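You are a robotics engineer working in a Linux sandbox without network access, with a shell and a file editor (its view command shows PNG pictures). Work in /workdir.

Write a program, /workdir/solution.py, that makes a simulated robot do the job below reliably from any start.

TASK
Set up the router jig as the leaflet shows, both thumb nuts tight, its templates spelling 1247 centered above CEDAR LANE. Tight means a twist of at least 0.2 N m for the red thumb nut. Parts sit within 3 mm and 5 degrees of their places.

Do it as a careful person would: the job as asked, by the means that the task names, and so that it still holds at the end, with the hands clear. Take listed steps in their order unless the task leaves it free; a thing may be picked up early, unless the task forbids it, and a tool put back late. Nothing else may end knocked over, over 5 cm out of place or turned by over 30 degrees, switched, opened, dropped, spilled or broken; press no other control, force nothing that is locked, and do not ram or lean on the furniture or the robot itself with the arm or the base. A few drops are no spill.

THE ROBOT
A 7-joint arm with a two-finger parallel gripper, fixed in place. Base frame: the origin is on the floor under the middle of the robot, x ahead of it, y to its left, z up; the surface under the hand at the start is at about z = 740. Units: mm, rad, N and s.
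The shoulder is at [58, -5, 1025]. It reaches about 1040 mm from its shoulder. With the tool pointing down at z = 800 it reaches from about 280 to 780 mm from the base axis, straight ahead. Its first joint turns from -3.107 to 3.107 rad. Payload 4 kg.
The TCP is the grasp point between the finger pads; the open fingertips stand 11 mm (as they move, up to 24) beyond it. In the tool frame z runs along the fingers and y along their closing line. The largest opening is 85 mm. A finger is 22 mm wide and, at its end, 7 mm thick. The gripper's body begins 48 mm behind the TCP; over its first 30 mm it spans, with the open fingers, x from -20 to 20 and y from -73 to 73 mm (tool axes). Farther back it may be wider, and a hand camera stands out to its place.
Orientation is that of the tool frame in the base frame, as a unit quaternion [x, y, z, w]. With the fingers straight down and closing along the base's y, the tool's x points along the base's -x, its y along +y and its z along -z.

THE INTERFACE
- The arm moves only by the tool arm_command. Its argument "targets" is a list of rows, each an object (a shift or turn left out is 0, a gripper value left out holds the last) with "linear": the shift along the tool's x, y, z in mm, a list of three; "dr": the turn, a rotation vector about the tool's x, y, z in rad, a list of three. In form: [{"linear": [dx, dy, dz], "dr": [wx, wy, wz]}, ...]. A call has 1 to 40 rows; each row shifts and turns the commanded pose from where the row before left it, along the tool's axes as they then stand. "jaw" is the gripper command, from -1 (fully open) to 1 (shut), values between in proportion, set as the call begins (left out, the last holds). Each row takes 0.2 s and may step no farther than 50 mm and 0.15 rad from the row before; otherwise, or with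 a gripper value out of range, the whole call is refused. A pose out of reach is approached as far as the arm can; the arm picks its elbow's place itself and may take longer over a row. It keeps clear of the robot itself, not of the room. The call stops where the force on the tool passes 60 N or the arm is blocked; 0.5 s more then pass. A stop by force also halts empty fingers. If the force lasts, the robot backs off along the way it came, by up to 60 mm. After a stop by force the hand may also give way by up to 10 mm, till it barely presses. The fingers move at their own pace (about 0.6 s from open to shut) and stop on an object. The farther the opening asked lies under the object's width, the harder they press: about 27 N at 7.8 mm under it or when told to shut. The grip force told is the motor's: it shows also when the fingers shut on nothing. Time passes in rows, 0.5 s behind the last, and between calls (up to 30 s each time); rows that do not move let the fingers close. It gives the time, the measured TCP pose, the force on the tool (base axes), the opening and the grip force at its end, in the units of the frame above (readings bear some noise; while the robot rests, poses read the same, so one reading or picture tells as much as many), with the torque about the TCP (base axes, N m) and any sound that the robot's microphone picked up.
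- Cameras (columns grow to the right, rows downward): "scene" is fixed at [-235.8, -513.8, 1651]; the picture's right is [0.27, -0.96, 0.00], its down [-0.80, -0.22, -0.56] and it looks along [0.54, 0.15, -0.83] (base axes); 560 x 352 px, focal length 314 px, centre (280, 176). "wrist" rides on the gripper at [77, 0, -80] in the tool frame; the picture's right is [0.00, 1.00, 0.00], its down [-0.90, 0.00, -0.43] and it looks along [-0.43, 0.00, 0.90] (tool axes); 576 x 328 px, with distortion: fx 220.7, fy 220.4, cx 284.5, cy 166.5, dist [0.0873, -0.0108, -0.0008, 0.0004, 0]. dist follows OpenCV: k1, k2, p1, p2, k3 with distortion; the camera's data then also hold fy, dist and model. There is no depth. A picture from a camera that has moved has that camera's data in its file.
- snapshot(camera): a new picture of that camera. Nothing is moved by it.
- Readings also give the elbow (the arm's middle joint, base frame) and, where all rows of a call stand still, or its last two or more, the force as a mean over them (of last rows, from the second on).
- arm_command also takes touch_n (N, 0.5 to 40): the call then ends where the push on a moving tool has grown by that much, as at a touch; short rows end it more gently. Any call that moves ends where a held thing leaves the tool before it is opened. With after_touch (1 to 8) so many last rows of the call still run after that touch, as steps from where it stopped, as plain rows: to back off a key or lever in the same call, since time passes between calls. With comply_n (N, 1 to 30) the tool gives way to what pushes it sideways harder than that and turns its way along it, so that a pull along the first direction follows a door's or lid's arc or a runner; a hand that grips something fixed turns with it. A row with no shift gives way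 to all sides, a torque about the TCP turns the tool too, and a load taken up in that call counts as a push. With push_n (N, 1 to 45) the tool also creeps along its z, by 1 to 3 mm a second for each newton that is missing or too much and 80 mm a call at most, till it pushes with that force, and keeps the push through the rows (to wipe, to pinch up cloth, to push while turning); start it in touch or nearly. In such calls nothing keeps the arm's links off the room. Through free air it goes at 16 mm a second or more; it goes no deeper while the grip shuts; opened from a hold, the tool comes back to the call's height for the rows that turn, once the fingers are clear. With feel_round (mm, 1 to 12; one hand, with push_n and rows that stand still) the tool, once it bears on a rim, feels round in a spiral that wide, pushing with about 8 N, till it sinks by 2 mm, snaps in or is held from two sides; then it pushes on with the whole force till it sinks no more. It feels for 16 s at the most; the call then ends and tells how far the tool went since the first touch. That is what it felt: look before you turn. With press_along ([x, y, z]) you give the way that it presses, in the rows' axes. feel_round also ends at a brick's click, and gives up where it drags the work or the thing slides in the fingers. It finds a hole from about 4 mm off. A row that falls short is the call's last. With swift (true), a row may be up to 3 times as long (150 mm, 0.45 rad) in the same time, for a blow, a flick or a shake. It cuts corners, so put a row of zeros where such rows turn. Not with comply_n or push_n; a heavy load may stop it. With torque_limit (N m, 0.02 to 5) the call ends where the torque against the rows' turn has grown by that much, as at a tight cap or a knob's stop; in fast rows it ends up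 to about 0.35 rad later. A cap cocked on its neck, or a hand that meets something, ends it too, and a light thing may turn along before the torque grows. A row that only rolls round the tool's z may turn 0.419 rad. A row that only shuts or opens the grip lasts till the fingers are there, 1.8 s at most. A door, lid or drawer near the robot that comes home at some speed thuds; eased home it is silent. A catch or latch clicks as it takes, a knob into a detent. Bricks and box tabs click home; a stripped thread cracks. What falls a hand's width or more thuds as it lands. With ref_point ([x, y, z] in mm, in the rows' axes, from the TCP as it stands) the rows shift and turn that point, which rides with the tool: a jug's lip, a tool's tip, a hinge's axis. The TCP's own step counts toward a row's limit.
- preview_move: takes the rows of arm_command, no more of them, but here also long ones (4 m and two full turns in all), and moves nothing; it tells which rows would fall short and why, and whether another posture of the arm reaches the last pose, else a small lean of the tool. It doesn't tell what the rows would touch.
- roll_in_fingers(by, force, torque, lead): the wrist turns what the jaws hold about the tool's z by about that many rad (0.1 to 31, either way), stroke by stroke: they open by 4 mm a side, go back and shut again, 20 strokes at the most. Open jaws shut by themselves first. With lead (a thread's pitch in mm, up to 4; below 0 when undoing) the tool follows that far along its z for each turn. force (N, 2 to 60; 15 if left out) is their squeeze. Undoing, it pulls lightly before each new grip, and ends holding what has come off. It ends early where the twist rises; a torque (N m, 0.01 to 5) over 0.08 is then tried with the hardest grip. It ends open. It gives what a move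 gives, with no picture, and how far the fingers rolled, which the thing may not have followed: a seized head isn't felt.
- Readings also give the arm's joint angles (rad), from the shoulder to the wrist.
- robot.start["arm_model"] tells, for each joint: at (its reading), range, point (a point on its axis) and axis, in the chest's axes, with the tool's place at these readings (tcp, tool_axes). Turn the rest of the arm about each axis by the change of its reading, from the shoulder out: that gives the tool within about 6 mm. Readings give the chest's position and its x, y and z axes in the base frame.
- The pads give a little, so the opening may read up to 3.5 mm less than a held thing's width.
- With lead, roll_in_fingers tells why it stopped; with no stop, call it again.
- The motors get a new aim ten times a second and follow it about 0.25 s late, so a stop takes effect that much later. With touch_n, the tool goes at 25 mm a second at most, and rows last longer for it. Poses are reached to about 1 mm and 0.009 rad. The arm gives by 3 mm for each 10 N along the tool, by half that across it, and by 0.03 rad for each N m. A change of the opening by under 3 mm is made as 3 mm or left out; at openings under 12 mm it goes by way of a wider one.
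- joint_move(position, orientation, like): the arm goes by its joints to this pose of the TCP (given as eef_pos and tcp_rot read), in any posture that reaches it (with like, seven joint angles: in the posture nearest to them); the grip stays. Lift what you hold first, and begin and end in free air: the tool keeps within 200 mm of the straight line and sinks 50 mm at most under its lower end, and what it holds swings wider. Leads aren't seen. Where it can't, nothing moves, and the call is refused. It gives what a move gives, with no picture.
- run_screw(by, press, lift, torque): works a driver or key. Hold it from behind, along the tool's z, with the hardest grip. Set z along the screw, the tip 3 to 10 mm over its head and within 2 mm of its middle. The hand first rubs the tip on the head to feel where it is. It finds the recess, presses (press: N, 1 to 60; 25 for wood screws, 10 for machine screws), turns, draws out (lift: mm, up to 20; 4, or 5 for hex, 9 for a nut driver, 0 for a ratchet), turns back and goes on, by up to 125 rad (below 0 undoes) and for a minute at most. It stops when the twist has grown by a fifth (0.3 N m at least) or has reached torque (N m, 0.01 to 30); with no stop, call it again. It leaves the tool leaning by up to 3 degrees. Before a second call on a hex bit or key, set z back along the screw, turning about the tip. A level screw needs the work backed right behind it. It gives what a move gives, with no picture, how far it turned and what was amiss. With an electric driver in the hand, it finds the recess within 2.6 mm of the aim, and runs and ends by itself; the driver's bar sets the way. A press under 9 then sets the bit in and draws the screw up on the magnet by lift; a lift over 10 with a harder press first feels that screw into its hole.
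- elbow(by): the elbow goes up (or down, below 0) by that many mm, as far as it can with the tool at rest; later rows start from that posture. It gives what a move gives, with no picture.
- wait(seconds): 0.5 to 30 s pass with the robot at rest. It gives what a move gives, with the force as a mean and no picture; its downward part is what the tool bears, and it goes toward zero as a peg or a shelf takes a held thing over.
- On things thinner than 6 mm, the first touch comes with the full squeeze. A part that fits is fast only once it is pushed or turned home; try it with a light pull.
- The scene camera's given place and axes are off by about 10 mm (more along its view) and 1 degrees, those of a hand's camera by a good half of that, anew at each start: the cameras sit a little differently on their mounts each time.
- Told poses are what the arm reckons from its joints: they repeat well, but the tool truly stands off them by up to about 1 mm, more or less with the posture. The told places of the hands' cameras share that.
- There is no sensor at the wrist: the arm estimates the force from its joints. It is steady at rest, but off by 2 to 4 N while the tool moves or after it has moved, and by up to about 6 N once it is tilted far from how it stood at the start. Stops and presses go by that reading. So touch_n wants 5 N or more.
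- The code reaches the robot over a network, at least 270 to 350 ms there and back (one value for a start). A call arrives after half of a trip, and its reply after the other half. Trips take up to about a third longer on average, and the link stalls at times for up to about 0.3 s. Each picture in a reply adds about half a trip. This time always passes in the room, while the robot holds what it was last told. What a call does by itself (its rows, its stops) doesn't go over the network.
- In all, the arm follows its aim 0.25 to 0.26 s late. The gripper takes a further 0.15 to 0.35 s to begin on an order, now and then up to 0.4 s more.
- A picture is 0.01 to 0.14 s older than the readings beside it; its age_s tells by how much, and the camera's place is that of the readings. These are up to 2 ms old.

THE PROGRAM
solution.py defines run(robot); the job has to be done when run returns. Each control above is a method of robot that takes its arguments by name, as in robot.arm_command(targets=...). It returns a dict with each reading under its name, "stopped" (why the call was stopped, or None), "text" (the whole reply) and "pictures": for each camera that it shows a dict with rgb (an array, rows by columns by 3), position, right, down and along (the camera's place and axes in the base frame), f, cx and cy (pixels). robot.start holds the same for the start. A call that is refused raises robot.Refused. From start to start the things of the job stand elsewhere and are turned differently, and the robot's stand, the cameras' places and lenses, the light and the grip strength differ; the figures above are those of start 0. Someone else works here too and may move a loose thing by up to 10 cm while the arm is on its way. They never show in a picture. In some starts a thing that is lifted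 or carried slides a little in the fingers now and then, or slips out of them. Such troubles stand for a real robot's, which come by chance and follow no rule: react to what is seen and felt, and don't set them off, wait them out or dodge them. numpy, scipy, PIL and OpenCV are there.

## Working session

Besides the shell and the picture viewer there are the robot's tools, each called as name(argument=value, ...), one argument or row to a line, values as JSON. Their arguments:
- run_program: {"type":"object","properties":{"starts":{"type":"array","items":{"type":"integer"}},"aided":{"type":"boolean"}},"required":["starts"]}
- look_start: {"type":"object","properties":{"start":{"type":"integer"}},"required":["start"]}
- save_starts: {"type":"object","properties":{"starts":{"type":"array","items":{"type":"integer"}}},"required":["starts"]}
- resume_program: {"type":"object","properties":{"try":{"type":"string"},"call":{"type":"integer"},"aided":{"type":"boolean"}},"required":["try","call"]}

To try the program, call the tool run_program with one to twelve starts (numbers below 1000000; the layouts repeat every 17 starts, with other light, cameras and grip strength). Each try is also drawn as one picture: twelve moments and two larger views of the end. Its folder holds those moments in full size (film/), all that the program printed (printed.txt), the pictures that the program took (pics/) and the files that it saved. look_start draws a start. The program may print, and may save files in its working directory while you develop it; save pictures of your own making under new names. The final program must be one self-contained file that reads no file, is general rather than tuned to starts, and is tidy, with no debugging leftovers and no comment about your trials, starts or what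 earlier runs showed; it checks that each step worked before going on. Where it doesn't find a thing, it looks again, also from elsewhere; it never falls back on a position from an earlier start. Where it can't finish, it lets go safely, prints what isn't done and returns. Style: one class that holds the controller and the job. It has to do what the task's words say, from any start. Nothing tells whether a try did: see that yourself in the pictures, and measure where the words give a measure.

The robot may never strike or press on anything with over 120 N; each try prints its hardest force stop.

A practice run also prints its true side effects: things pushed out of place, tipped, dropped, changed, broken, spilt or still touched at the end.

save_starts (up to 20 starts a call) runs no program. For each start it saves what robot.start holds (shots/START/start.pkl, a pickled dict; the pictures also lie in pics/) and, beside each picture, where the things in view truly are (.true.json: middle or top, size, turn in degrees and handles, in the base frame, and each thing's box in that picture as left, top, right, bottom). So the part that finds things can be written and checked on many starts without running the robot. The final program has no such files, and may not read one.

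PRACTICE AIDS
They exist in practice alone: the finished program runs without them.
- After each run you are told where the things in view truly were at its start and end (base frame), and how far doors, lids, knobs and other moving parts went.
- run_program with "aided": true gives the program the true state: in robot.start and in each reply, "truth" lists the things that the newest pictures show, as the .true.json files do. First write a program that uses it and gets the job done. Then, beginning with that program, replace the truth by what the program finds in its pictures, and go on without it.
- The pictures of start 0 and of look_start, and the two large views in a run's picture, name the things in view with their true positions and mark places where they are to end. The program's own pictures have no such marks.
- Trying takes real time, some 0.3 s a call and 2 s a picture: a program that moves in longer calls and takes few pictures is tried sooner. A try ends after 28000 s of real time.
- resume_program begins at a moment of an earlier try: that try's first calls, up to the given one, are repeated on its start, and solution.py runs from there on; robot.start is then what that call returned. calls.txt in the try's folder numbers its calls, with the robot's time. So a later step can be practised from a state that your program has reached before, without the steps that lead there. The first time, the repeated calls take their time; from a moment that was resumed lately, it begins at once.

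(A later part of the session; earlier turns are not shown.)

run_program(
  starts=[17,20,21,22,24,25,26,27,28,29,30,31],
)

```text
start 17: the program ran to its end; ended at 88 s after 40 calls; force stops 0; side effects: none; picture: runs/019_start17/film.png
truly, at the start (base frame, mm): router jig bed middle [397.0, -357.0, 775.0], turned -135.0 degrees; narrow pin rail middle [230.0, -191.0, 764.0], turned -135.0 degrees; wide pin rail middle [266.0, -227.0, 764.0], turned -135.0 degrees; narrow pin rail middle [303.0, -263.0, 764.0], turned -135.0 degrees; clamp bar middle [692.0, -151.0, 753.0], turned 135.0 degrees; clamp bar middle [186.0, -658.0, 753.0], turned 137.0 degrees; number one template middle [582.0, -40.0, 753.0], turned -135.0 degrees; number two template middle [113.0, -508.0, 753.0], turned -133.0 degrees; number four template middle [455.0, -37.0, 753.0], turned 155.0 degrees; number seven template middle [31.0, -596.0, 753.0], turned -133.0 degrees; letter c template middle [29.0, -500.0, 753.0], turned 46.0 degrees; letter e template middle [566.0, 60.0, 753.0], turned -135.0 degrees; letter d template middle [153.0, -594.0, 753.0], turned -78.0 degrees; letter a template middle [598.0, -142.0, 753.0], turned -135.0 degrees; letter r template middle [53.0, -452.0, 753.0], turned -133.0 degrees; letter l template middle [487.0, 57.0, 751.0], turned -159.0 degrees
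truly, at the end (base frame, mm): router jig bed middle [397.0, -357.0, 775.0], turned -135.0 degrees; narrow pin rail middle [230.0, -191.0, 764.0], turned -135.0 degrees; wide pin rail middle [266.0, -227.0, 764.0], turned -135.0 degrees; narrow pin rail middle [303.0, -263.0, 764.0], turned -135.0 degrees; clamp bar middle [692.0, -151.0, 753.0], turned 135.0 degrees; clamp bar middle [186.0, -658.0, 753.0], turned 137.0 degrees; number one template middle [582.0, -40.0, 753.0], turned -135.0 degrees; number two template middle [113.0, -508.0, 753.0], turned -133.0 degrees; number four template middle [455.0, -37.0, 753.0], turned 155.0 degrees; number seven template middle [31.0, -596.0, 753.0], turned -133.0 degrees; letter c template middle [29.0, -500.0, 753.0], turned 46.0 degrees; letter e template middle [566.0, 60.0, 753.0], turned -135.0 degrees; letter d template middle [153.0, -594.0, 753.0], turned -78.0 degrees; letter a template middle [598.0, -142.0, 753.0], turned -135.0 degrees; letter r template middle [53.0, -452.0, 753.0], turned -133.0 degrees; letter l template middle [487.0, 57.0, 751.0], turned -159.0 degrees

start 20: the program ran to its end; ended at 83 s after 35 calls; force stops 0; side effects: none; picture: runs/019_start20/film.png
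truly, at the start (base frame, mm): router jig bed middle [397.0, -357.0, 775.0], turned -135.0 degrees; narrow pin rail middle [214.0, -197.0, 764.0], turned -132.0 degrees; wide pin rail middle [252.0, -231.0, 764.0], turned -132.0 degrees; narrow pin rail middle [290.0, -265.0, 764.0], turned -132.0 degrees; clamp bar middle [692.0, -151.0, 753.0], turned 135.0 degrees; clamp bar middle [204.0, -688.0, 752.0], turned 115.0 degrees; number one template middle [582.0, -40.0, 753.0], turned -135.0 degrees; number two template middle [122.0, -500.0, 753.0], turned -135.0 degrees; number four template middle [482.0, -25.0, 753.0], turned -135.0 degrees; number seven template middle [-9.0, -567.0, 753.0], turned -31.0 degrees; letter c template middle [22.0, -484.0, 753.0], turned -135.0 degrees; letter e template middle [589.0, 71.0, 753.0], turned -55.0 degrees; letter d template middle [163.0, -600.0, 753.0], turned 41.0 degrees; letter a template middle [591.0, -149.0, 753.0], turned -67.0 degrees; letter r template middle [64.0, -442.0, 753.0], turned -135.0 degrees; letter l template middle [489.0, 55.0, 752.0], turned 49.0 degrees
truly, at the end (base frame, mm): router jig bed middle [397.0, -357.0, 775.0], turned -135.0 degrees; narrow pin rail middle [214.0, -197.0, 764.0], turned -132.0 degrees; wide pin rail middle [252.0, -231.0, 764.0], turned -132.0 degrees; narrow pin rail middle [290.0, -265.0, 764.0], turned -132.0 degrees; clamp bar middle [692.0, -151.0, 753.0], turned 135.0 degrees; clamp bar middle [204.0, -688.0, 752.0], turned 115.0 degrees; number one template middle [582.0, -40.0, 753.0], turned -135.0 degrees; number two template middle [122.0, -500.0, 753.0], turned -135.0 degrees; number four template middle [482.0, -25.0, 753.0], turned -135.0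 degrees; number seven template middle [-9.0, -567.0, 753.0], turned -31.0 degrees; letter c template middle [22.0, -484.0, 753.0], turned -135.0 degrees; letter e template middle [589.0, 71.0, 753.0], turned -55.0 degrees; letter d template middle [163.0, -600.0, 753.0], turned 41.0 degrees; letter a template middle [591.0, -149.0, 753.0], turned -67.0 degrees; letter r template middle [64.0, -442.0, 753.0], turned -135.0 degrees; letter l template middle [489.0, 55.0, 752.0], turned 49.0 degrees

start 21: the program ran to its end; ended at 95 s after 40 calls; force stops 0; side effects: none; picture: runs/019_start21/film.png
truly, at the start (base frame, mm): router jig bed middle [483.0, 78.0, 775.0], turned -90.0 degrees; narrow pin rail middle [258.0, 64.0, 764.0], turned -91.0 degrees; wide pin rail middle [309.0, 64.0, 764.0], turned -91.0 degrees; narrow pin rail middle [360.0, 63.0, 764.0], turned -91.0 degrees; clamp bar middle [550.0, 499.0, 753.0], turned 172.0 degrees; clamp bar middle [546.0, -277.0, 753.0], turned -180.0 degrees; number one template middle [390.0, 433.0, 753.0], turned -90.0 degrees; number two template middle [358.0, -208.0, 753.0], turned 171.0 degrees; number four template middle [308.0, 373.0, 753.0], turned -90.0 degrees; number seven template middle [390.0, -337.0, 753.0], turned -90.0 degrees; letter c template middle [287.0, -258.0, 753.0], turned -116.0 degrees; letter e template middle [260.0, 490.0, 753.0], turned -75.0 degrees; letter d template middle [471.0, -286.0, 753.0], turned -74.0 degrees; letter a template middle [520.0, 342.0, 753.0], turned -100.0 degrees; letter r template middle [462.0, -210.0, 753.0], turned 33.0 degrees; letter l template middle [308.0, 433.0, 753.0], turned -90.0 degrees
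truly, at the end (base frame, mm): router jig bed middle [483.0, 78.0, 775.0], turned -90.0 degrees; narrow pin rail middle [258.0, 64.0, 764.0], turned -91.0 degrees; wide pin rail middle [309.0, 64.0, 764.0], turned -91.0 degrees; narrow pin rail middle [360.0, 63.0, 764.0], turned -91.0 degrees; clamp bar middle [550.0, 499.0, 753.0], turned 172.0 degrees; clamp bar middle [546.0, -277.0, 753.0], turned -180.0 degrees; number one template middle [390.0, 433.0, 753.0], turned -90.0 degrees; number two template middle [358.0, -208.0, 753.0], turned 171.0 degrees; number four template middle [308.0, 373.0, 753.0], turned -90.0 degrees; number seven template middle [390.0, -337.0, 753.0], turned -90.0 degrees; letter c template middle [287.0, -258.0, 753.0], turned -116.0 degrees; letter e template middle [260.0, 490.0, 753.0], turned -75.0 degrees; letter d template middle [471.0, -286.0, 753.0], turned -74.0 degrees; letter a template middle [520.0, 342.0, 753.0], turned -100.0 degrees; letter r template middle [462.0, -210.0, 753.0], turned 33.0 degrees; letter l template middle [308.0, 433.0, 753.0], turned -90.0 degrees

start 22: the program ran to its end; ended at 98 s after 42 calls; force stops 0; side effects: none; picture: runs/019_start22/film.png
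truly, at the start (base frame, mm): router jig bed middle [361.0, -393.0, 775.0], turned -135.0 degrees; narrow pin rail middle [194.0, -239.0, 764.0], turned -134.0 degrees; wide pin rail middle [231.0, -275.0, 764.0], turned -134.0 degrees; narrow pin rail middle [268.0, -311.0, 764.0], turned -134.0 degrees; clamp bar middle [657.0, -186.0, 753.0], turned 135.0 degrees; clamp bar middle [132.0, -753.0, 753.0], turned 44.0 degrees; number one template middle [547.0, -76.0, 753.0], turned -135.0 degrees; number two template middle [189.0, -653.0, 753.0], turned 7.0 degrees; number four template middle [446.0, -60.0, 753.0], turned -135.0 degrees; number seven template middle [27.0, -672.0, 753.0], turned -28.0 degrees; letter c template middle [-14.0, -520.0, 753.0], turned -135.0 degrees; letter e template middle [530.0, 43.0, 753.0], turned 93.0 degrees; letter d template middle [146.0, -594.0, 753.0], turned -135.0 degrees; letter a template middle [552.0, -174.0, 753.0], turned -74.0 degrees; letter r template middle [29.0, -477.0, 753.0], turned -135.0 degrees; letter l template middle [468.0, 0.0, 753.0], turned 42.0 degrees
truly, at the end (base frame, mm): router jig bed middle [361.0, -393.0, 775.0], turned -135.0 degrees; narrow pin rail middle [194.0, -239.0, 764.0], turned -134.0 degrees; wide pin rail middle [231.0, -275.0, 764.0], turned -134.0 degrees; narrow pin rail middle [268.0, -311.0, 764.0], turned -134.0 degrees; clamp bar middle [657.0, -186.0, 753.0], turned 135.0 degrees; clamp bar middle [132.0, -753.0, 753.0], turned 44.0 degrees; number one template middle [547.0, -76.0, 753.0], turned -135.0 degrees; number two template middle [189.0, -653.0, 753.0], turned 7.0 degrees; number four template middle [446.0, -60.0, 753.0], turned -135.0 degrees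; number seven template middle [27.0, -672.0, 753.0], turned -28.0 degrees; letter c template middle [-14.0, -520.0, 753.0], turned -135.0 degrees; letter e template middle [530.0, 43.0, 753.0], turned 93.0 degrees; letter d template middle [146.0, -594.0, 753.0], turned -135.0 degrees; letter a template middle [552.0, -174.0, 753.0], turned -74.0 degrees; letter r template middle [29.0, -477.0, 753.0], turned -135.0 degrees; letter l template middle [468.0, 0.0, 753.0], turned 42.0 degrees

start 24: the program ran to its end; ended at 91 s after 41 calls; force stops 0; side effects: none; picture: runs/019_start24/film.png
truly, at the start (base frame, mm): router jig bed middle [397.0, -428.0, 775.0], turned -135.0 degrees; narrow pin rail middle [235.0, -247.0, 764.0], turned -137.0 degrees; wide pin rail middle [269.0, -285.0, 764.0], turned -137.0 degrees; narrow pin rail middle [304.0, -323.0, 764.0], turned -137.0 degrees; clamp bar middle [731.0, -240.0, 752.0], turned -172.0 degrees; clamp bar middle [194.0, -713.0, 753.0], turned 139.0 degrees; number one template middle [592.0, -87.0, 753.0], turned -90.0 degrees; number two template middle [116.0, -565.0, 753.0], turned -131.0 degrees; number four template middle [482.0, -96.0, 753.0], turned -135.0 degrees; number seven template middle [40.0, -686.0, 753.0], turned 139.0 degrees; letter c template middle [15.0, -556.0, 753.0], turned -131.0 degrees; letter e template middle [612.0, 4.0, 751.0], turned 170.0 degrees; letter d template middle [179.0, -620.0, 753.0], turned -131.0 degrees; letter a template middle [598.0, -212.0, 753.0], turned -135.0 degrees; letter r template middle [55.0, -511.0, 753.0], turned -131.0 degrees; letter l template middle [524.0, -53.0, 753.0], turned -135.0 degrees
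truly, at the end (base frame, mm): router jig bed middle [397.0, -428.0, 775.0], turned -135.0 degrees; narrow pin rail middle [235.0, -247.0, 764.0], turned -137.0 degrees; wide pin rail middle [269.0, -285.0, 764.0], turned -137.0 degrees; narrow pin rail middle [304.0, -323.0, 764.0], turned -137.0 degrees; clamp bar middle [731.0, -240.0, 752.0], turned -172.0 degrees; clamp bar middle [194.0, -713.0, 753.0], turned 139.0 degrees; number one template middle [592.0, -87.0, 753.0], turned -90.0 degrees; number two template middle [116.0, -565.0, 753.0], turned -131.0 degrees; number four template middle [482.0, -96.0, 753.0], turned -135.0 degrees; number seven template middle [40.0, -686.0, 753.0], turned 139.0 degrees; letter c template middle [15.0, -556.0, 753.0], turned -131.0 degrees; letter e template middle [612.0, 4.0, 751.0], turned 170.0 degrees; letter d template middle [179.0, -620.0, 753.0], turned -131.0 degrees; letter a template middle [598.0, -212.0, 753.0], turned -135.0 degrees; letter r template middle [55.0, -511.0, 753.0], turned -131.0 degrees; letter l template middle [524.0, -53.0, 753.0], turned -135.0 degrees

start 25: the program ran to its end; ended at 86 s after 40 calls; force stops 0; side effects: none; picture: runs/019_start25/film.png
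truly, at the start (base frame, mm): router jig bed middle [432.0, -322.0, 775.0], turned -135.0 degrees; narrow pin rail middle [259.0, -172.0, 764.0], turned -136.0 degrees; wide pin rail middle [295.0, -209.0, 764.0], turned -136.0 degrees; narrow pin rail middle [330.0, -246.0, 764.0], turned -136.0 degrees; clamp bar middle [785.0, -89.0, 753.0], turned -55.0 degrees; clamp bar middle [240.0, -632.0, 753.0], turned 136.0 degrees; number one template middle [617.0, -5.0, 753.0], turned -135.0 degrees; number two template middle [170.0, -480.0, 753.0], turned -134.0 degrees; number four template middle [501.0, 14.0, 753.0], turned 123.0 degrees; number seven template middle [86.0, -566.0, 753.0], turned -134.0 degrees; letter c template middle [69.0, -466.0, 753.0], turned -134.0 degrees; letter e template middle [590.0, 166.0, 750.0], turned -158.0 degrees; letter d template middle [214.0, -581.0, 753.0], turned -59.0 degrees; letter a template middle [634.0, -106.0, 753.0], turned -135.0 degrees; letter r template middle [72.0, -386.0, 751.0], turned -37.0 degrees; letter l template middle [574.0, 79.0, 753.0], turned -170.0 degrees
truly, at the end (base frame, mm): router jig bed middle [432.0, -322.0, 775.0], turned -135.0 degrees; narrow pin rail middle [259.0, -172.0, 764.0], turned -136.0 degrees; wide pin rail middle [295.0, -209.0, 764.0], turned -136.0 degrees; narrow pin rail middle [330.0, -246.0, 764.0], turned -136.0 degrees; clamp bar middle [785.0, -89.0, 753.0], turned -55.0 degrees; clamp bar middle [240.0, -632.0, 753.0], turned 136.0 degrees; number one template middle [617.0, -5.0, 753.0], turned -135.0 degrees; number two template middle [170.0, -480.0, 753.0], turned -134.0 degrees; number four template middle [501.0, 14.0, 753.0], turned 123.0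 degrees; number seven template middle [86.0, -566.0, 753.0], turned -134.0 degrees; letter c template middle [69.0, -466.0, 753.0], turned -134.0 degrees; letter e template middle [590.0, 166.0, 750.0], turned -158.0 degrees; letter d template middle [214.0, -581.0, 753.0], turned -59.0 degrees; letter a template middle [634.0, -106.0, 753.0], turned -135.0 degrees; letter r template middle [72.0, -386.0, 751.0], turned -37.0 degrees; letter l template middle [574.0, 79.0, 753.0], turned -170.0 degrees

start 26: the program ran to its end; ended at 96 s after 42 calls; force stops 0; side effects: none; picture: runs/019_start26/film.png
truly, at the start (base frame, mm): router jig bed middle [326.0, -428.0, 775.0], turned -135.0 degrees; narrow pin rail middle [140.0, -270.0, 764.0], turned -134.0 degrees; wide pin rail middle [177.0, -305.0, 764.0], turned -134.0 degrees; narrow pin rail middle [214.0, -340.0, 764.0], turned -134.0 degrees; clamp bar middle [621.0, -221.0, 753.0], turned 135.0 degrees; clamp bar middle [174.0, -720.0, 752.0], turned 95.0 degrees; number one template middle [511.0, -111.0, 753.0], turned -135.0 degrees; number two template middle [51.0, -571.0, 753.0], turned -135.0 degrees; number four template middle [411.0, -96.0, 753.0], turned -135.0 degrees; number seven template middle [-33.0, -655.0, 753.0], turned -135.0 degrees; letter c template middle [-49.0, -555.0, 753.0], turned -135.0 degrees; letter e template middle [496.0, -11.0, 753.0], turned -135.0 degrees; letter d template middle [72.0, -788.0, 753.0], turned 41.0 degrees; letter a template middle [527.0, -212.0, 753.0], turned -135.0 degrees; letter r template middle [-31.0, -497.0, 753.0], turned 37.0 degrees; letter l template middle [417.0, -10.0, 751.0], turned -116.0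 degrees
truly, at the end (base frame, mm): router jig bed middle [326.0, -428.0, 775.0], turned -135.0 degrees; narrow pin rail middle [140.0, -270.0, 764.0], turned -134.0 degrees; wide pin rail middle [177.0, -305.0, 764.0], turned -134.0 degrees; narrow pin rail middle [214.0, -340.0, 764.0], turned -134.0 degrees; clamp bar middle [621.0, -221.0, 753.0], turned 135.0 degrees; clamp bar middle [174.0, -720.0, 752.0], turned 95.0 degrees; number one template middle [511.0, -111.0, 753.0], turned -135.0 degrees; number two template middle [51.0, -571.0, 753.0], turned -135.0 degrees; number four template middle [411.0, -96.0, 753.0], turned -135.0 degrees; number seven template middle [-33.0, -655.0, 753.0], turned -135.0 degrees; letter c template middle [-49.0, -555.0, 753.0], turned -135.0 degrees; letter e template middle [496.0, -11.0, 753.0], turned -135.0 degrees; letter d template middle [72.0, -788.0, 753.0], turned 41.0 degrees; letter a template middle [527.0, -212.0, 753.0], turned -135.0 degrees; letter r template middle [-31.0, -497.0, 753.0], turned 37.0 degrees; letter l template middle [417.0, -10.0, 751.0], turned -116.0 degrees

start 27: the program ran to its end; ended at 97 s after 42 calls; force stops 0; side effects: none; picture: runs/019_start27/film.png
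truly, at the start (base frame, mm): router jig bed middle [432.0, -392.0, 775.0], turned -135.0 degrees; narrow pin rail middle [279.0, -218.0, 764.0], turned -137.0 degrees; wide pin rail middle [314.0, -256.0, 764.0], turned -137.0 degrees; narrow pin rail middle [348.0, -293.0, 764.0], turned -137.0 degrees; clamp bar middle [774.0, -191.0, 752.0], turned -100.0 degrees; clamp bar middle [260.0, -693.0, 753.0], turned 156.0 degrees; number one template middle [617.0, -76.0, 753.0], turned -135.0 degrees; number two template middle [174.0, -539.0, 753.0], turned 126.0 degrees; number four template middle [473.0, -23.0, 750.0], turned 160.0 degrees; number seven template middle [73.0, -620.0, 753.0], turned -135.0 degrees; letter c template middle [57.0, -520.0, 753.0], turned -135.0 degrees; letter e template middle [613.0, 74.0, 751.0], turned 124.0 degrees; letter d template middle [216.0, -594.0, 753.0], turned -135.0 degrees; letter a template middle [634.0, -177.0, 753.0], turned -135.0 degrees; letter r template middle [100.0, -477.0, 753.0], turned -135.0 degrees; letter l template middle [559.0, -18.0, 753.0], turned -135.0 degrees
truly, at the end (base frame, mm): router jig bed middle [432.0, -392.0, 775.0], turned -135.0 degrees; narrow pin rail middle [279.0, -218.0, 764.0], turned -137.0 degrees; wide pin rail middle [314.0, -256.0, 764.0], turned -137.0 degrees; narrow pin rail middle [348.0, -293.0, 764.0], turned -137.0 degrees; clamp bar middle [774.0, -191.0, 752.0], turned -100.0 degrees; clamp bar middle [260.0, -693.0, 753.0], turned 156.0 degrees; number one template middle [617.0, -76.0, 753.0], turned -135.0 degrees; number two template middle [174.0, -539.0, 753.0], turned 126.0 degrees; number four template middle [473.0, -23.0, 750.0], turned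 160.0 degrees; number seven template middle [73.0, -620.0, 753.0], turned -135.0 degrees; letter c template middle [57.0, -520.0, 753.0], turned -135.0 degrees; letter e template middle [613.0, 74.0, 751.0], turned 124.0 degrees; letter d template middle [216.0, -594.0, 753.0], turned -135.0 degrees; letter a template middle [634.0, -177.0, 753.0], turned -135.0 degrees; letter r template middle [100.0, -477.0, 753.0], turned -135.0 degrees; letter l template middle [559.0, -18.0, 753.0], turned -135.0 degrees

start 28: the program ran to its end; ended at 96 s after 40 calls; force stops 0; side effects: none; picture: runs/019_start28/film.png
truly, at the start (base frame, mm): router jig bed middle [483.0, 78.0, 775.0], turned -90.0 degrees; narrow pin rail middle [248.0, 78.0, 764.0], turned -90.0 degrees; wide pin rail middle [299.0, 78.0, 764.0], turned -90.0 degrees; narrow pin rail middle [350.0, 78.0, 764.0], turned -90.0 degrees; clamp bar middle [578.0, 414.0, 751.0], turned -7.0 degrees; clamp bar middle [554.0, -283.0, 753.0], turned -179.0 degrees; number one template middle [390.0, 433.0, 753.0], turned -90.0 degrees; number two template middle [352.0, -219.0, 753.0], turned 167.0 degrees; number four template middle [281.0, 369.0, 753.0], turned 55.0 degrees; number seven template middle [398.0, -344.0, 753.0], turned -89.0 degrees; letter c template middle [316.0, -285.0, 753.0], turned -89.0 degrees; letter e template middle [274.0, 527.0, 753.0], turned -163.0 degrees; letter d template middle [480.0, -223.0, 753.0], turned -89.0 degrees; letter a template middle [518.0, 523.0, 753.0], turned 177.0 degrees; letter r template middle [285.0, -222.0, 753.0], turned 176.0 degrees; letter l template middle [308.0, 433.0, 753.0], turned -90.0 degrees
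truly, at the end (base frame, mm): router jig bed middle [483.0, 78.0, 775.0], turned -90.0 degrees; narrow pin rail middle [248.0, 78.0, 764.0], turned -90.0 degrees; wide pin rail middle [299.0, 78.0, 764.0], turned -90.0 degrees; narrow pin rail middle [350.0, 78.0, 764.0], turned -90.0 degrees; clamp bar middle [578.0, 414.0, 751.0], turned -7.0 degrees; clamp bar middle [554.0, -283.0, 753.0], turned -179.0 degrees; number one template middle [390.0, 433.0, 753.0], turned -90.0 degrees; number two template middle [352.0, -219.0, 753.0], turned 167.0 degrees; number four template middle [281.0, 369.0, 753.0], turned 55.0 degrees; number seven template middle [398.0, -344.0, 753.0], turned -89.0 degrees; letter c template middle [316.0, -285.0, 753.0], turned -89.0 degrees; letter d template middle [480.0, -223.0, 753.0], turned -89.0 degrees; letter a template middle [518.0, 523.0, 753.0], turned 177.0 degrees; letter r template middle [285.0, -222.0, 753.0], turned 176.0 degrees; letter a template middle [398.0, -284.0, 753.0], turned -89.0 degrees; letter e template middle [278.0, -350.0, 753.0], turned 70.0 degrees

start 29: the program ran to its end; ended at 92 s after 40 calls; force stops 0; side effects: none; picture: runs/019_start29/film.png
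truly, at the start (base frame, mm): router jig bed middle [483.0, -22.0, 775.0], turned -90.0 degrees; narrow pin rail middle [258.0, -36.0, 764.0], turned -90.0 degrees; wide pin rail middle [308.0, -36.0, 764.0], turned -90.0 degrees; narrow pin rail middle [360.0, -36.0, 764.0], turned -90.0 degrees; clamp bar middle [560.0, 357.0, 753.0], turned -159.0 degrees; clamp bar middle [546.0, -377.0, 753.0], turned -180.0 degrees; number one template middle [390.0, 333.0, 753.0], turned -90.0 degrees; number two template middle [390.0, -317.0, 753.0], turned -90.0 degrees; number four template middle [304.0, 249.0, 753.0], turned -144.0 degrees; number seven template middle [390.0, -437.0, 753.0], turned -90.0 degrees; letter c template middle [308.0, -377.0, 753.0], turned -90.0 degrees; letter e template middle [308.0, 393.0, 753.0], turned -90.0 degrees; letter d template middle [473.0, -317.0, 753.0], turned -90.0 degrees; letter a template middle [473.0, 273.0, 753.0], turned -90.0 degrees; letter r template middle [291.0, -322.0, 753.0], turned 111.0 degrees; letter l template middle [308.0, 333.0, 753.0], turned -90.0 degrees
truly, at the end (base frame, mm): router jig bed middle [483.0, -22.0, 775.0], turned -90.0 degrees; narrow pin rail middle [258.0, -36.0, 764.0], turned -90.0 degrees; wide pin rail middle [308.0, -36.0, 764.0], turned -90.0 degrees; narrow pin rail middle [360.0, -36.0, 764.0], turned -90.0 degrees; clamp bar middle [560.0, 357.0, 753.0], turned -159.0 degrees; clamp bar middle [546.0, -377.0, 753.0], turned -180.0 degrees; number one template middle [390.0, 333.0, 753.0], turned -90.0 degrees; number two template middle [390.0, -317.0, 753.0], turned -90.0 degrees; number four template middle [304.0, 249.0, 753.0], turned -144.0 degrees;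 number seven template middle [390.0, -437.0, 753.0], turned -90.0 degrees; letter c template middle [308.0, -377.0, 753.0], turned -90.0 degrees; letter e template middle [308.0, 393.0, 753.0], turned -90.0 degrees; letter d template middle [473.0, -317.0, 753.0], turned -90.0 degrees; letter a template middle [473.0, 273.0, 753.0], turned -90.0 degrees; letter r template middle [291.0, -322.0, 753.0], turned 111.0 degrees; letter l template middle [308.0, 333.0, 753.0], turned -90.0 degrees

start 30: the program ran to its end; ended at 84 s after 40 calls; force stops 0; side effects: none; picture: runs/019_start30/film.png
truly, at the start (base frame, mm): router jig bed middle [432.0, -322.0, 775.0], turned -135.0 degrees; narrow pin rail middle [261.0, -168.0, 764.0], turned -133.0 degrees; wide pin rail middle [298.0, -203.0, 764.0], turned -133.0 degrees; narrow pin rail middle [335.0, -238.0, 764.0], turned -133.0 degrees; clamp bar middle [799.0, -35.0, 752.0], turned 109.0 degrees; clamp bar middle [225.0, -617.0, 753.0], turned 135.0 degrees; number one template middle [617.0, -5.0, 753.0], turned -135.0 degrees; number two template middle [158.0, -465.0, 753.0], turned -135.0 degrees; number four template middle [499.0, 0.0, 753.0], turned -83.0 degrees; number seven template middle [78.0, -558.0, 753.0], turned 101.0 degrees; letter c template middle [98.0, -431.0, 753.0], turned -54.0 degrees; letter e template middle [602.0, 95.0, 753.0], turned -135.0 degrees; letter d template middle [179.0, -554.0, 753.0], turned 141.0 degrees; letter a template middle [652.0, -151.0, 753.0], turned -60.0 degrees; letter r template middle [64.0, -362.0, 750.0], turned -25.0 degrees; letter l template middle [559.0, 53.0, 753.0], turned -135.0 degrees
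truly, at the end (base frame, mm): router jig bed middle [432.0, -322.0, 775.0], turned -135.0 degrees; narrow pin rail middle [261.0, -168.0, 764.0], turned -133.0 degrees; wide pin rail middle [298.0, -203.0, 764.0], turned -133.0 degrees; narrow pin rail middle [335.0, -238.0, 764.0], turned -133.0 degrees; clamp bar middle [799.0, -35.0, 752.0], turned 109.0 degrees; clamp bar middle [225.0, -617.0, 753.0], turned 135.0 degrees; number one template middle [617.0, -5.0, 753.0], turned -135.0 degrees; number two template middle [158.0, -465.0, 753.0], turned -135.0 degrees; number four template middle [499.0, 0.0, 753.0], turned -83.0 degrees; number seven template middle [78.0, -558.0, 753.0], turned 101.0 degrees; letter c template middle [98.0, -431.0, 753.0], turned -54.0 degrees; letter e template middle [602.0, 95.0, 753.0], turned -135.0 degrees; letter d template middle [179.0, -554.0, 753.0], turned 141.0 degrees; letter a template middle [652.0, -151.0, 753.0], turned -60.0 degrees; letter r template middle [64.0, -362.0, 750.0], turned -25.0 degrees; letter l template middle [559.0, 53.0, 753.0], turned -135.0 degrees

start 31: the program ran to its end; ended at 95 s after 42 calls; force stops 0; side effects: none; picture: runs/019_start31/film.png
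truly, at the start (base frame, mm): router jig bed middle [467.0, -357.0, 775.0], turned -135.0 degrees; narrow pin rail middle [312.0, -179.0, 764.0], turned -134.0 degrees; wide pin rail middle [349.0, -215.0, 764.0], turned -134.0 degrees; narrow pin rail middle [385.0, -250.0, 764.0], turned -134.0 degrees; clamp bar middle [763.0, -151.0, 753.0], turned 135.0 degrees; clamp bar middle [222.0, -713.0, 753.0], turned -67.0 degrees; number one template middle [653.0, -40.0, 753.0], turned -135.0 degrees; number two template middle [193.0, -500.0, 753.0], turned -135.0 degrees; number four template middle [552.0, -25.0, 753.0], turned -135.0 degrees; number seven template middle [108.0, -585.0, 753.0], turned -135.0 degrees; letter c template middle [93.0, -484.0, 753.0], turned -135.0 degrees; letter e template middle [625.0, 86.0, 753.0], turned -129.0 degrees; letter d template middle [233.0, -564.0, 753.0], turned 89.0 degrees; letter a template middle [669.0, -141.0, 753.0], turned -135.0 degrees; letter r template middle [135.0, -442.0, 753.0], turned -135.0 degrees; letter l template middle [595.0, 18.0, 753.0], turned -135.0 degrees
truly, at the end (base frame, mm): router jig bed middle [467.0, -357.0, 775.0], turned -135.0 degrees; narrow pin rail middle [312.0, -179.0, 764.0], turned -134.0 degrees; wide pin rail middle [349.0, -215.0, 764.0], turned -134.0 degrees; narrow pin rail middle [385.0, -250.0, 764.0], turned -134.0 degrees; clamp bar middle [763.0, -151.0, 753.0], turned 135.0 degrees; clamp bar middle [222.0, -713.0, 753.0], turned -67.0 degrees; number one template middle [653.0, -40.0, 753.0], turned -135.0 degrees; number two template middle [193.0, -500.0, 753.0], turned -135.0 degrees; number four template middle [552.0, -25.0, 753.0], turned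 -135.0 degrees; number seven template middle [108.0, -585.0, 753.0], turned -135.0 degrees; letter c template middle [93.0, -484.0, 753.0], turned -135.0 degrees; letter e template middle [625.0, 86.0, 753.0], turned -129.0 degrees; letter d template middle [233.0, -564.0, 753.0], turned 89.0 degrees; letter a template middle [669.0, -141.0, 753.0], turned -135.0 degrees; letter r template middle [135.0, -442.0, 753.0], turned -135.0 degrees; letter l template middle [595.0, 18.0, 753.0], turned -135.0 degrees
```

```bash
cd /workdir && ls && wc -l src/*.py
```

```text
__pycache__
an.py
cal1.pkl
cal1.py
cal2.py
dev.py
geo.py
glyphs.pkl
harness.py
job.py
lg.sh
m1.py
m2.py
m3.py
m4.py
mk.sh
pics
runs
sheet.py
shots
show.py
solution.py
src
start0
t1.py
t10.py
t11.py
t2.py
t3.py
t4.py
t5.py
t6.py
t7.py
t8.py
t9.py
tl.py
v
  279 src/a_head.py
   19 src/b_init.py
  333 src/c_vision.py
  203 src/d_move.py
  196 src/e_job.py
    4 src/z_run.py
 1034 total
```

```bash
cd /workdir && cat src/a_head.py src/b_init.py
```

```text
"""Set up the router letter jig: rails, clamp bars, thumb nuts, then 1247 above CEDAR LANE.

Poses are 4 x 4 matrices in mm. A part's frame lies in the middle of its top face, with z up and y
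along the line on which it is gripped. The jig's frame lies in the middle of the bed, level with the
tops of its end blocks, with x along the writing and y toward the leaflet.
"""
from functools import lru_cache
from itertools import product
from types import SimpleNamespace as Record

import cv2
import numpy as np
from scipy.optimize import least_squares
from scipy.spatial.transform import Rotation

# The words, each with its row (1 is nearer the leaflet) and its first column.
WORDS = (("1247", 1, 3), ("CEDAR", -1, 0), ("LANE", -1, 6))

THICK, RAIL_TOP = 10.0, 11.0  # rails, bars and templates are equally thick
POST_X, POST_Y, STUD_TOP, DOWEL_TOP, BOARD_WIDTH = 205.0, 60.0, 33.0, 20.0, 148.0
PIN_Y, PIN_HEIGHT, COLUMNS = 17.0, 7.0, 36.0 * (np.arange(10) - 4.5)
NUT_RADIUS, NUT_HEIGHT, THREAD_PITCH = 12.5, 15.0, 1.0
TABLE_Z, JIG_HEIGHT, MAT_HEIGHT, RACK_HEIGHT = 740.0, 38.0, 8.0, 16.0

GRIP_DEPTH = 8.5  # of the fingertips under a part's top
CRUISE = STUD_TOP + 14  # the hand and what it holds travel this high over the jig
NEAR, FAR = 160.0, 260.0  # heights of the camera for close and for wide views
TOUCH = 6.0  # N
WIDE_OPEN = 85.0
LEVEL = (20, 20, 3, .0003, .01, .1)  # how far off the pose of something that lies level may be


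def shape(size, tint, faces=((0, 0),), thick=THICK, holes=(), bore=0.0, pegs=(), peg_tint=(-.5, -.5, -.5)):
    """A kind of thing: level faces of that size, with holes, and round pegs (x, y, foot, top, radius, rounding).

    A tint is a mix of R, G, B in which a face or peg stands out from what lies behind it.
    """
    return Record(size=size, tint=np.reshape(tint, (-1, 3)).astype(float), faces=faces, thick=thick, holes=holes, bore=bore,
                  pegs=np.reshape(pegs, (-1, 6)).astype(float), peg_tint=peg_tint)


SHAPES = {
    "bed": shape((452, 170), (1, 0, -1), thick=JIG_HEIGHT, peg_tint=(-1, 0, 1),
                 pegs=[(x, y, 10, DOWEL_TOP if y else STUD_TOP, 3, 1)
                       for x in (-POST_X, POST_X) for y in (-POST_Y, 0, POST_Y)]),
    "wide rail": shape((440, 43), (-.4, 0, 1), holes=[(-POST_X, 0), (POST_X, 0)], bore=3.5,
                       pegs=[(x, y, 0, PIN_HEIGHT, 2, 2) for x in COLUMNS for y in (-PIN_Y, PIN_Y)]),
    "narrow rail": shape((440, 14), (-.4, 0, 1), holes=[(-POST_X, 0), (POST_X, 0)], bore=3.5,
                         pegs=[(x, 0, 0, PIN_HEIGHT, 2, 2) for x in COLUMNS]),
    "clamp bar": shape((150, 24), [(-1, 0, .3), (-1.2, 0, 1.2)],
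                       holes=[(-POST_Y, 0), (0, 0), (POST_Y, 0)], bore=3.3),
    "thumb nut": shape((2 * NUT_RADIUS,) * 2, (0, 0, 0), faces=(), thick=NUT_HEIGHT, holes=[(0, 0)], bore=3,
                       pegs=[(0, 0, -9.5, 0, NUT_RADIUS, 1)], peg_tint=(.7, -1, -.2)),
    "digit": shape((34, 54), (-1, 0, 1), holes=[(0, -21.5), (0, 21.5)], bore=2.5),
    "letter": shape((34, 54), (1, 0, -1), holes=[(0, -21.5), (0, 21.5)], bore=2.5),
}
RAILS, TEMPLATES = ("wide rail", "narrow rail"), ("digit", "letter")
RIM, HOLE, PEG = range(3)  # the sorts of edge

# The strokes cut into the templates, as runs of x, y in mm.
GLYPHS = {
    "1": [(3.5, 13, 3.5, -13), (2.5, 12, -3, 6.5)],
    "2": [(-6.5, 10.5, -3, 12, 2, 12, 5.5, 9.5, 6.2, 5, 4, 0, -6.5, -11.7, 6.5, -11.7)],
    "4": [(4.5, 13, 4.5, -13), (-1, 7.5, -7.8, -5.3, -1, -5.5), (5, -5.5, 7.8, -5.5)],
    "5": [(5, 12, -5, 12, -6.2, 0), (-1.5, 2, 2, 1.5, 5.5, -1.5, 6.2, -6, 4, -10.5, -1, -12, -6.3, -10.3)],
    "7": [(-6.5, 12, 6, 12, -3.5, -13)],
    "A": [(-9.2, -13, 0, 12.5, 9.2, -13), (-1.2, -6.2, 1.2, -6.2)],
    "C": [(-.7, 11.7, -3, 10.5, -6, 6, -7, 0, -6, -6, -3, -10.5, -.7, -11.7), (4.2, 11.5, 6.5, 10.3),
          (4.2, -11.5, 6.5, -10.3)],
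    "D": [(-8.7, 13, -8.7, -13), (-3, 12, 2, 11.5, 6.5, 8, 8.8, 2, 8.8, -2, 6.5, -8, 2, -11.5, -3, -12)],
    "E": [(-6.2, 13, -6.2, -13), (-.5, 12, 6, 12), (-.5, 0, 5, 0), (-.5, -12, 6, -12)],
    "L": [(-6.2, 13, -6.2, -11.7, 6.5, -11.7)],
    "M": [(-9.5, -13, -9.5, 13), (-8, 12, -2.3, -6.5), (2.3, -6.5, 8, 12), (9.5, 13, 9.5, -13)],
    "N": [(-7.5, 13, -7.5, -13), (-1.9, 5.5, 6.5, -12), (7.5, 13, 7.5, -13)],
    "R": [(-7, 13, -7, -13), (-1.2, 12, 2, 11.5, 5.3, 8.5, 5.8, 4, 3.5, -.5, -1.2, -2), (0, -2, 6.5, -13)],
}


class Failed(Exception):
    """A step that did not work."""


# ---------------------------------------------------------------------------------------- geometry

def frame(position=(0, 0, 0), turn=(0, 0, 0)):
    """A pose from a position and a rotation vector or matrix."""
    pose = np.eye(4)
    turn = np.array(turn, float)
    pose[:3, :3] = turn if turn.ndim == 2 else cv2.Rodrigues(turn)[0]
    pose[:3, 3] = position
    return pose


def flat(x=0.0, y=0.0, z=0.0, yaw=0.0):
    return frame((x, y, z), (0, 0, yaw))


def inverse(pose):
    return frame(-pose[:3, 3] @ pose[:3, :3], pose[:3, :3].T)


def carry(pose, points):
    return np.asarray(points, float) @ pose[:3, :3].T + pose[:3, 3]


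def turn_of(pose):
    return Rotation.from_matrix(pose[:3, :3]).as_rotvec()


def nudged(pose, shift=(0, 0, 0), turn=(0, 0, 0)):
    """The pose shifted along, and turned in place about, the base's axes."""
    return frame(pose[:3, 3] + shift, frame(turn=turn)[:3, :3] @ pose[:3, :3])


def yaw_of(pose):
    return np.arctan2(pose[1, 0], pose[0, 0])


def tilt_of(pose):
    return np.arccos(min(1.0, abs(pose[2, 2])))


def gap(pose, other):
    return norm(pose[:3, 3] - other[:3, 3])


def wrap(angle):
    return (angle + np.pi) % (2 * np.pi) - np.pi


def norm(vectors):
    return np.linalg.norm(vectors, axis=-1)


def squared_up(axes):
    """The rotation nearest to three rounded axes."""
    u, _, vt = np.linalg.svd(np.array(axes, float).T)
    return u @ vt


def grid(xs, ys, z=0.0):
    x, y = np.meshgrid(xs, ys)
    return np.stack([x, y, np.full_like(x, z, dtype=float)], -1)


def ring(centre, radius, count):
    """Points on a level circle, and their outward normals."""
    angles = np.arange(count) * 2 * np.pi / count
    normals = np.stack([np.cos(angles), np.sin(angles), 0 * angles], -1)
    return np.array([*centre, 0.0]) + radius * normals, normals


def between(start, end, pace=20.0):
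    """Poses on the straight way to the end, a row apart."""
    shift, turn = end[:3, 3] - start[:3, 3], turn_of(end @ inverse(start))
    count = int(max(norm(shift) / pace, norm(turn) / 0.14)) + 1
    return [nudged(start, part * shift, part * turn) for part in np.arange(1, count + 1) / count]


def skin(box, spacing):
    """Points on the faces of a box that is given by two corners."""
    axes = [np.linspace(low, high, int((high - low) / spacing) + 2) for low, high in zip(*box)]
    points = np.stack(np.meshgrid(*axes), -1).reshape(-1, 3)
    return points[np.any((points == box[0]) | (points == box[1]), 1)]


# ------------------------------------------------------------------------------------------ shapes

def face_edges(kind):
    """The level edges of a thing, clear of its corners: rows of point, outward normal and sort."""
    form, rows = SHAPES[kind], []
    for middle in form.faces:
        for axis, side in product((0, 1), (-1, 1)):
            reach, normal = form.size[1 - axis] / 2 - 3, side * np.eye(3)[axis]
            places = np.linspace(-reach, reach, int(4 * reach ** 0.6))
            if kind == "bed" and axis == 1:  # between the end blocks lies the narrower work board
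                rows += [[x, side * BOARD_WIDTH / 2, 0, *normal, RIM] for x in np.linspace(-178, 178, 90)]
                places = np.add.outer((-POST_X, POST_X), np.linspace(-16, 16, 20)).ravel()
            rows += [[*((*middle, 0) + normal * form.size[axis] / 2 + place * np.eye(3)[1 - axis]), *normal, RIM]
                     for place in places]
    for middle in form.holes:
        rows += [[*point, *-normal, HOLE] for point, normal in zip(*ring(middle, form.bore, 16))]
    return np.array(rows)


def peg_edges(kind, eye):
    """The outlines of a thing's pegs as seen from the eye: rows of point, outward normal and sort."""
    rows = [np.zeros((0, 7))]
    for x, y, foot, top, radius, rounding in SHAPES[kind].pegs:
        points, normals = ring((x, y), radius, int(4 + 4 * radius))
        slope = np.arctan2(np.sum((points - eye) * normals, 1), eye[2] - top)
        points -= np.where(slope > 0, rounding * (1 - np.cos(slope)), 0)[:, None] * normals
        points[:, 2] = np.where(slope > 0, top - rounding * (1 - np.sin(slope)), foot)
        rows.append(np.c_[points, normals, np.full(len(points), PEG)])
        away = np.array([x - eye[0], y - eye[1]])
        if norm(away) > 2 * radius:
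            for side in (-1, 1):
                angle = np.arctan2(away[1], away[0]) + side * np.arccos(-radius / norm(away))
                c, s = np.cos(angle), np.sin(angle)
                rows.append([[x + radius * c, y + radius * s, z, c, s, 0, PEG]
                             for z in np.linspace(foot, top - rounding, 5)[1:-1]])
    return np.vstack(rows)


def solid_boxes(kind):
    """Boxes, as two corners each, that hold a thing's body and then its pegs."""
    form = SHAPES[kind]
    x, y = np.divide(form.size, 2)
    return np.array([((-x, -y, -form.thick), (x, y, 0))]
                    + [((x - r, y - r, min(foot, 0)), (x + r, y + r, top)) for x, y, foot, top, r, _ in form.pegs])


def holes_of(part):
    return carry(part.pose, [(*hole, 0) for hole in SHAPES[part.kind].holes])


def corners_of(part):
    return carry(part.pose, list(product(*BOXES[part.kind][0].T)))


def levelled(kind, pose):
    """The pose without any slope of under 3 mm across the part, and along which of x and y that leaves it level."""
    level = np.abs(pose[2, :2]) * SHAPES[kind].size < 3
    return pose @ frame(turn=(-pose[2, 1] * level[1], pose[2, 0] * level[0], 0)), level


def between_pads(grip, kind, share=1.0):
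    """A part's pose in the tool frame, brought by that share to where the two pads centre and square it."""
    side = grip[:3, np.abs(grip[1, :2]).argmax()]
    turn = np.cross(side, (0, np.sign(side[1]), 0))
    if kind == "thumb nut":
        turn = grip[1, 2] * np.cross((0, 1, 0), grip[:3, 2])
    return nudged(grip, (0, -share * grip[1, 3], 0), share * turn)


def glyph_face(strokes):
    """A template's face, 1 where it is solid, at 2 pixels a mm over x -14 .. 14 and y -25 .. 25."""
    face = np.full((408, 232), 255, np.uint8)
    for stroke in strokes:
        run = np.round(np.reshape(stroke, (-1, 2)) * 8 + (115.5, 203.5)).astype(np.int32)
        cv2.polylines(face, [run], False, 0, 28)
    face[:97] = face[311:] = 255
    for row in (32, 376):
        cv2.circle(face, (116, row), 20, 0, -1)
    return cv2.GaussianBlur(face.astype(np.float32) / 255, (0, 0), 5)[4::4, 4::4]


def fingertip(opening):
    """How far the fingertips stand beyond the TCP."""
    return float(np.interp(opening, (0, 20, 30, 42, 55, 64, 75, 85), (24, 24, 23.5, 22.3, 20, 18, 14.8, 11)))


def hand_boxes(opening):
    """Boxes in the tool frame, as two corners each, that hold the two fingers, then their links and the palm."""
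    half, tip = opening / 2, fingertip(opening)
    boxes = [((-11.3, side * (half - .3), tip - 40), (11.3, side * (half + 7.3), tip + .3)) for side in (-1, 1)]
    for side in (-1, 1):
        boxes += [((-14, side * (half + 6), tip - 45), (14, side * (half + 16), tip - 20)),
                  ((-20, side * (half + 2), -70), (20, side * (half / 2 + 58), tip - 38))]
    return np.sort(np.array(boxes + [((-20, -45, -80), (20, 45, -48))], float), axis=1)


@lru_cache(maxsize=None)
def hand_points(opening):
    """Points on the hand, its camera and the wrist, in the tool frame."""
    boxes = hand_boxes(opening)
    behind = np.array([((40, -48, -115), (102, 48, -68)), ((-48, -48, -300), (48, 48, -80))], float)
    return np.vstack([skin(box, spacing) for some, spacing in ((boxes[:2], 3), (boxes[2:], 9), (behind, 25))
                      for box in some])


EDGES = {kind: face_edges(kind) for kind in SHAPES}
BOXES = {kind: solid_boxes(kind) for kind in SHAPES}
FACES = {sign: glyph_face(strokes) for sign, strokes in GLYPHS.items()}
FACE_POINTS = grid(np.arange(-28, 29) / 2, np.arange(-50, 51) / 2)
HALF_TURN, ANY_TURN = flat(yaw=np.pi), np.arange(12) * np.pi / 6
FINGERS_DOWN = frame(turn=(np.pi, 0, 0))  # the tool, with the camera on the side of +x


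class RouterJigJob:
    """Looks, moves and does the job."""

    def __init__(self, robot):
        self.robot = robot
        self.state = robot.start
        self.arm = robot.start["arm_model"]
        self.chest = np.array(robot.start["chest position"])
        self.aim = self.tool()  # the commanded pose, from which the next rows start
        wrist = robot.start["pictures"]["wrist"]
        camera = frame(wrist["position"], squared_up([wrist[k] for k in ("right", "down", "along")]))
        self.mount = inverse(frame(self.state["eef_pos"], squared_up(self.arm["tool_axes"]))) @ camera
        self.mount_error = np.eye(4)  # from where the hand camera is told to be to where it is
        self.calibrated = False
        self.table = TABLE_Z
        self.jig = None
        self.loose, self.placed = [], []
        self.held = None  # the part in the fingers; its grip is its pose in the tool frame
```

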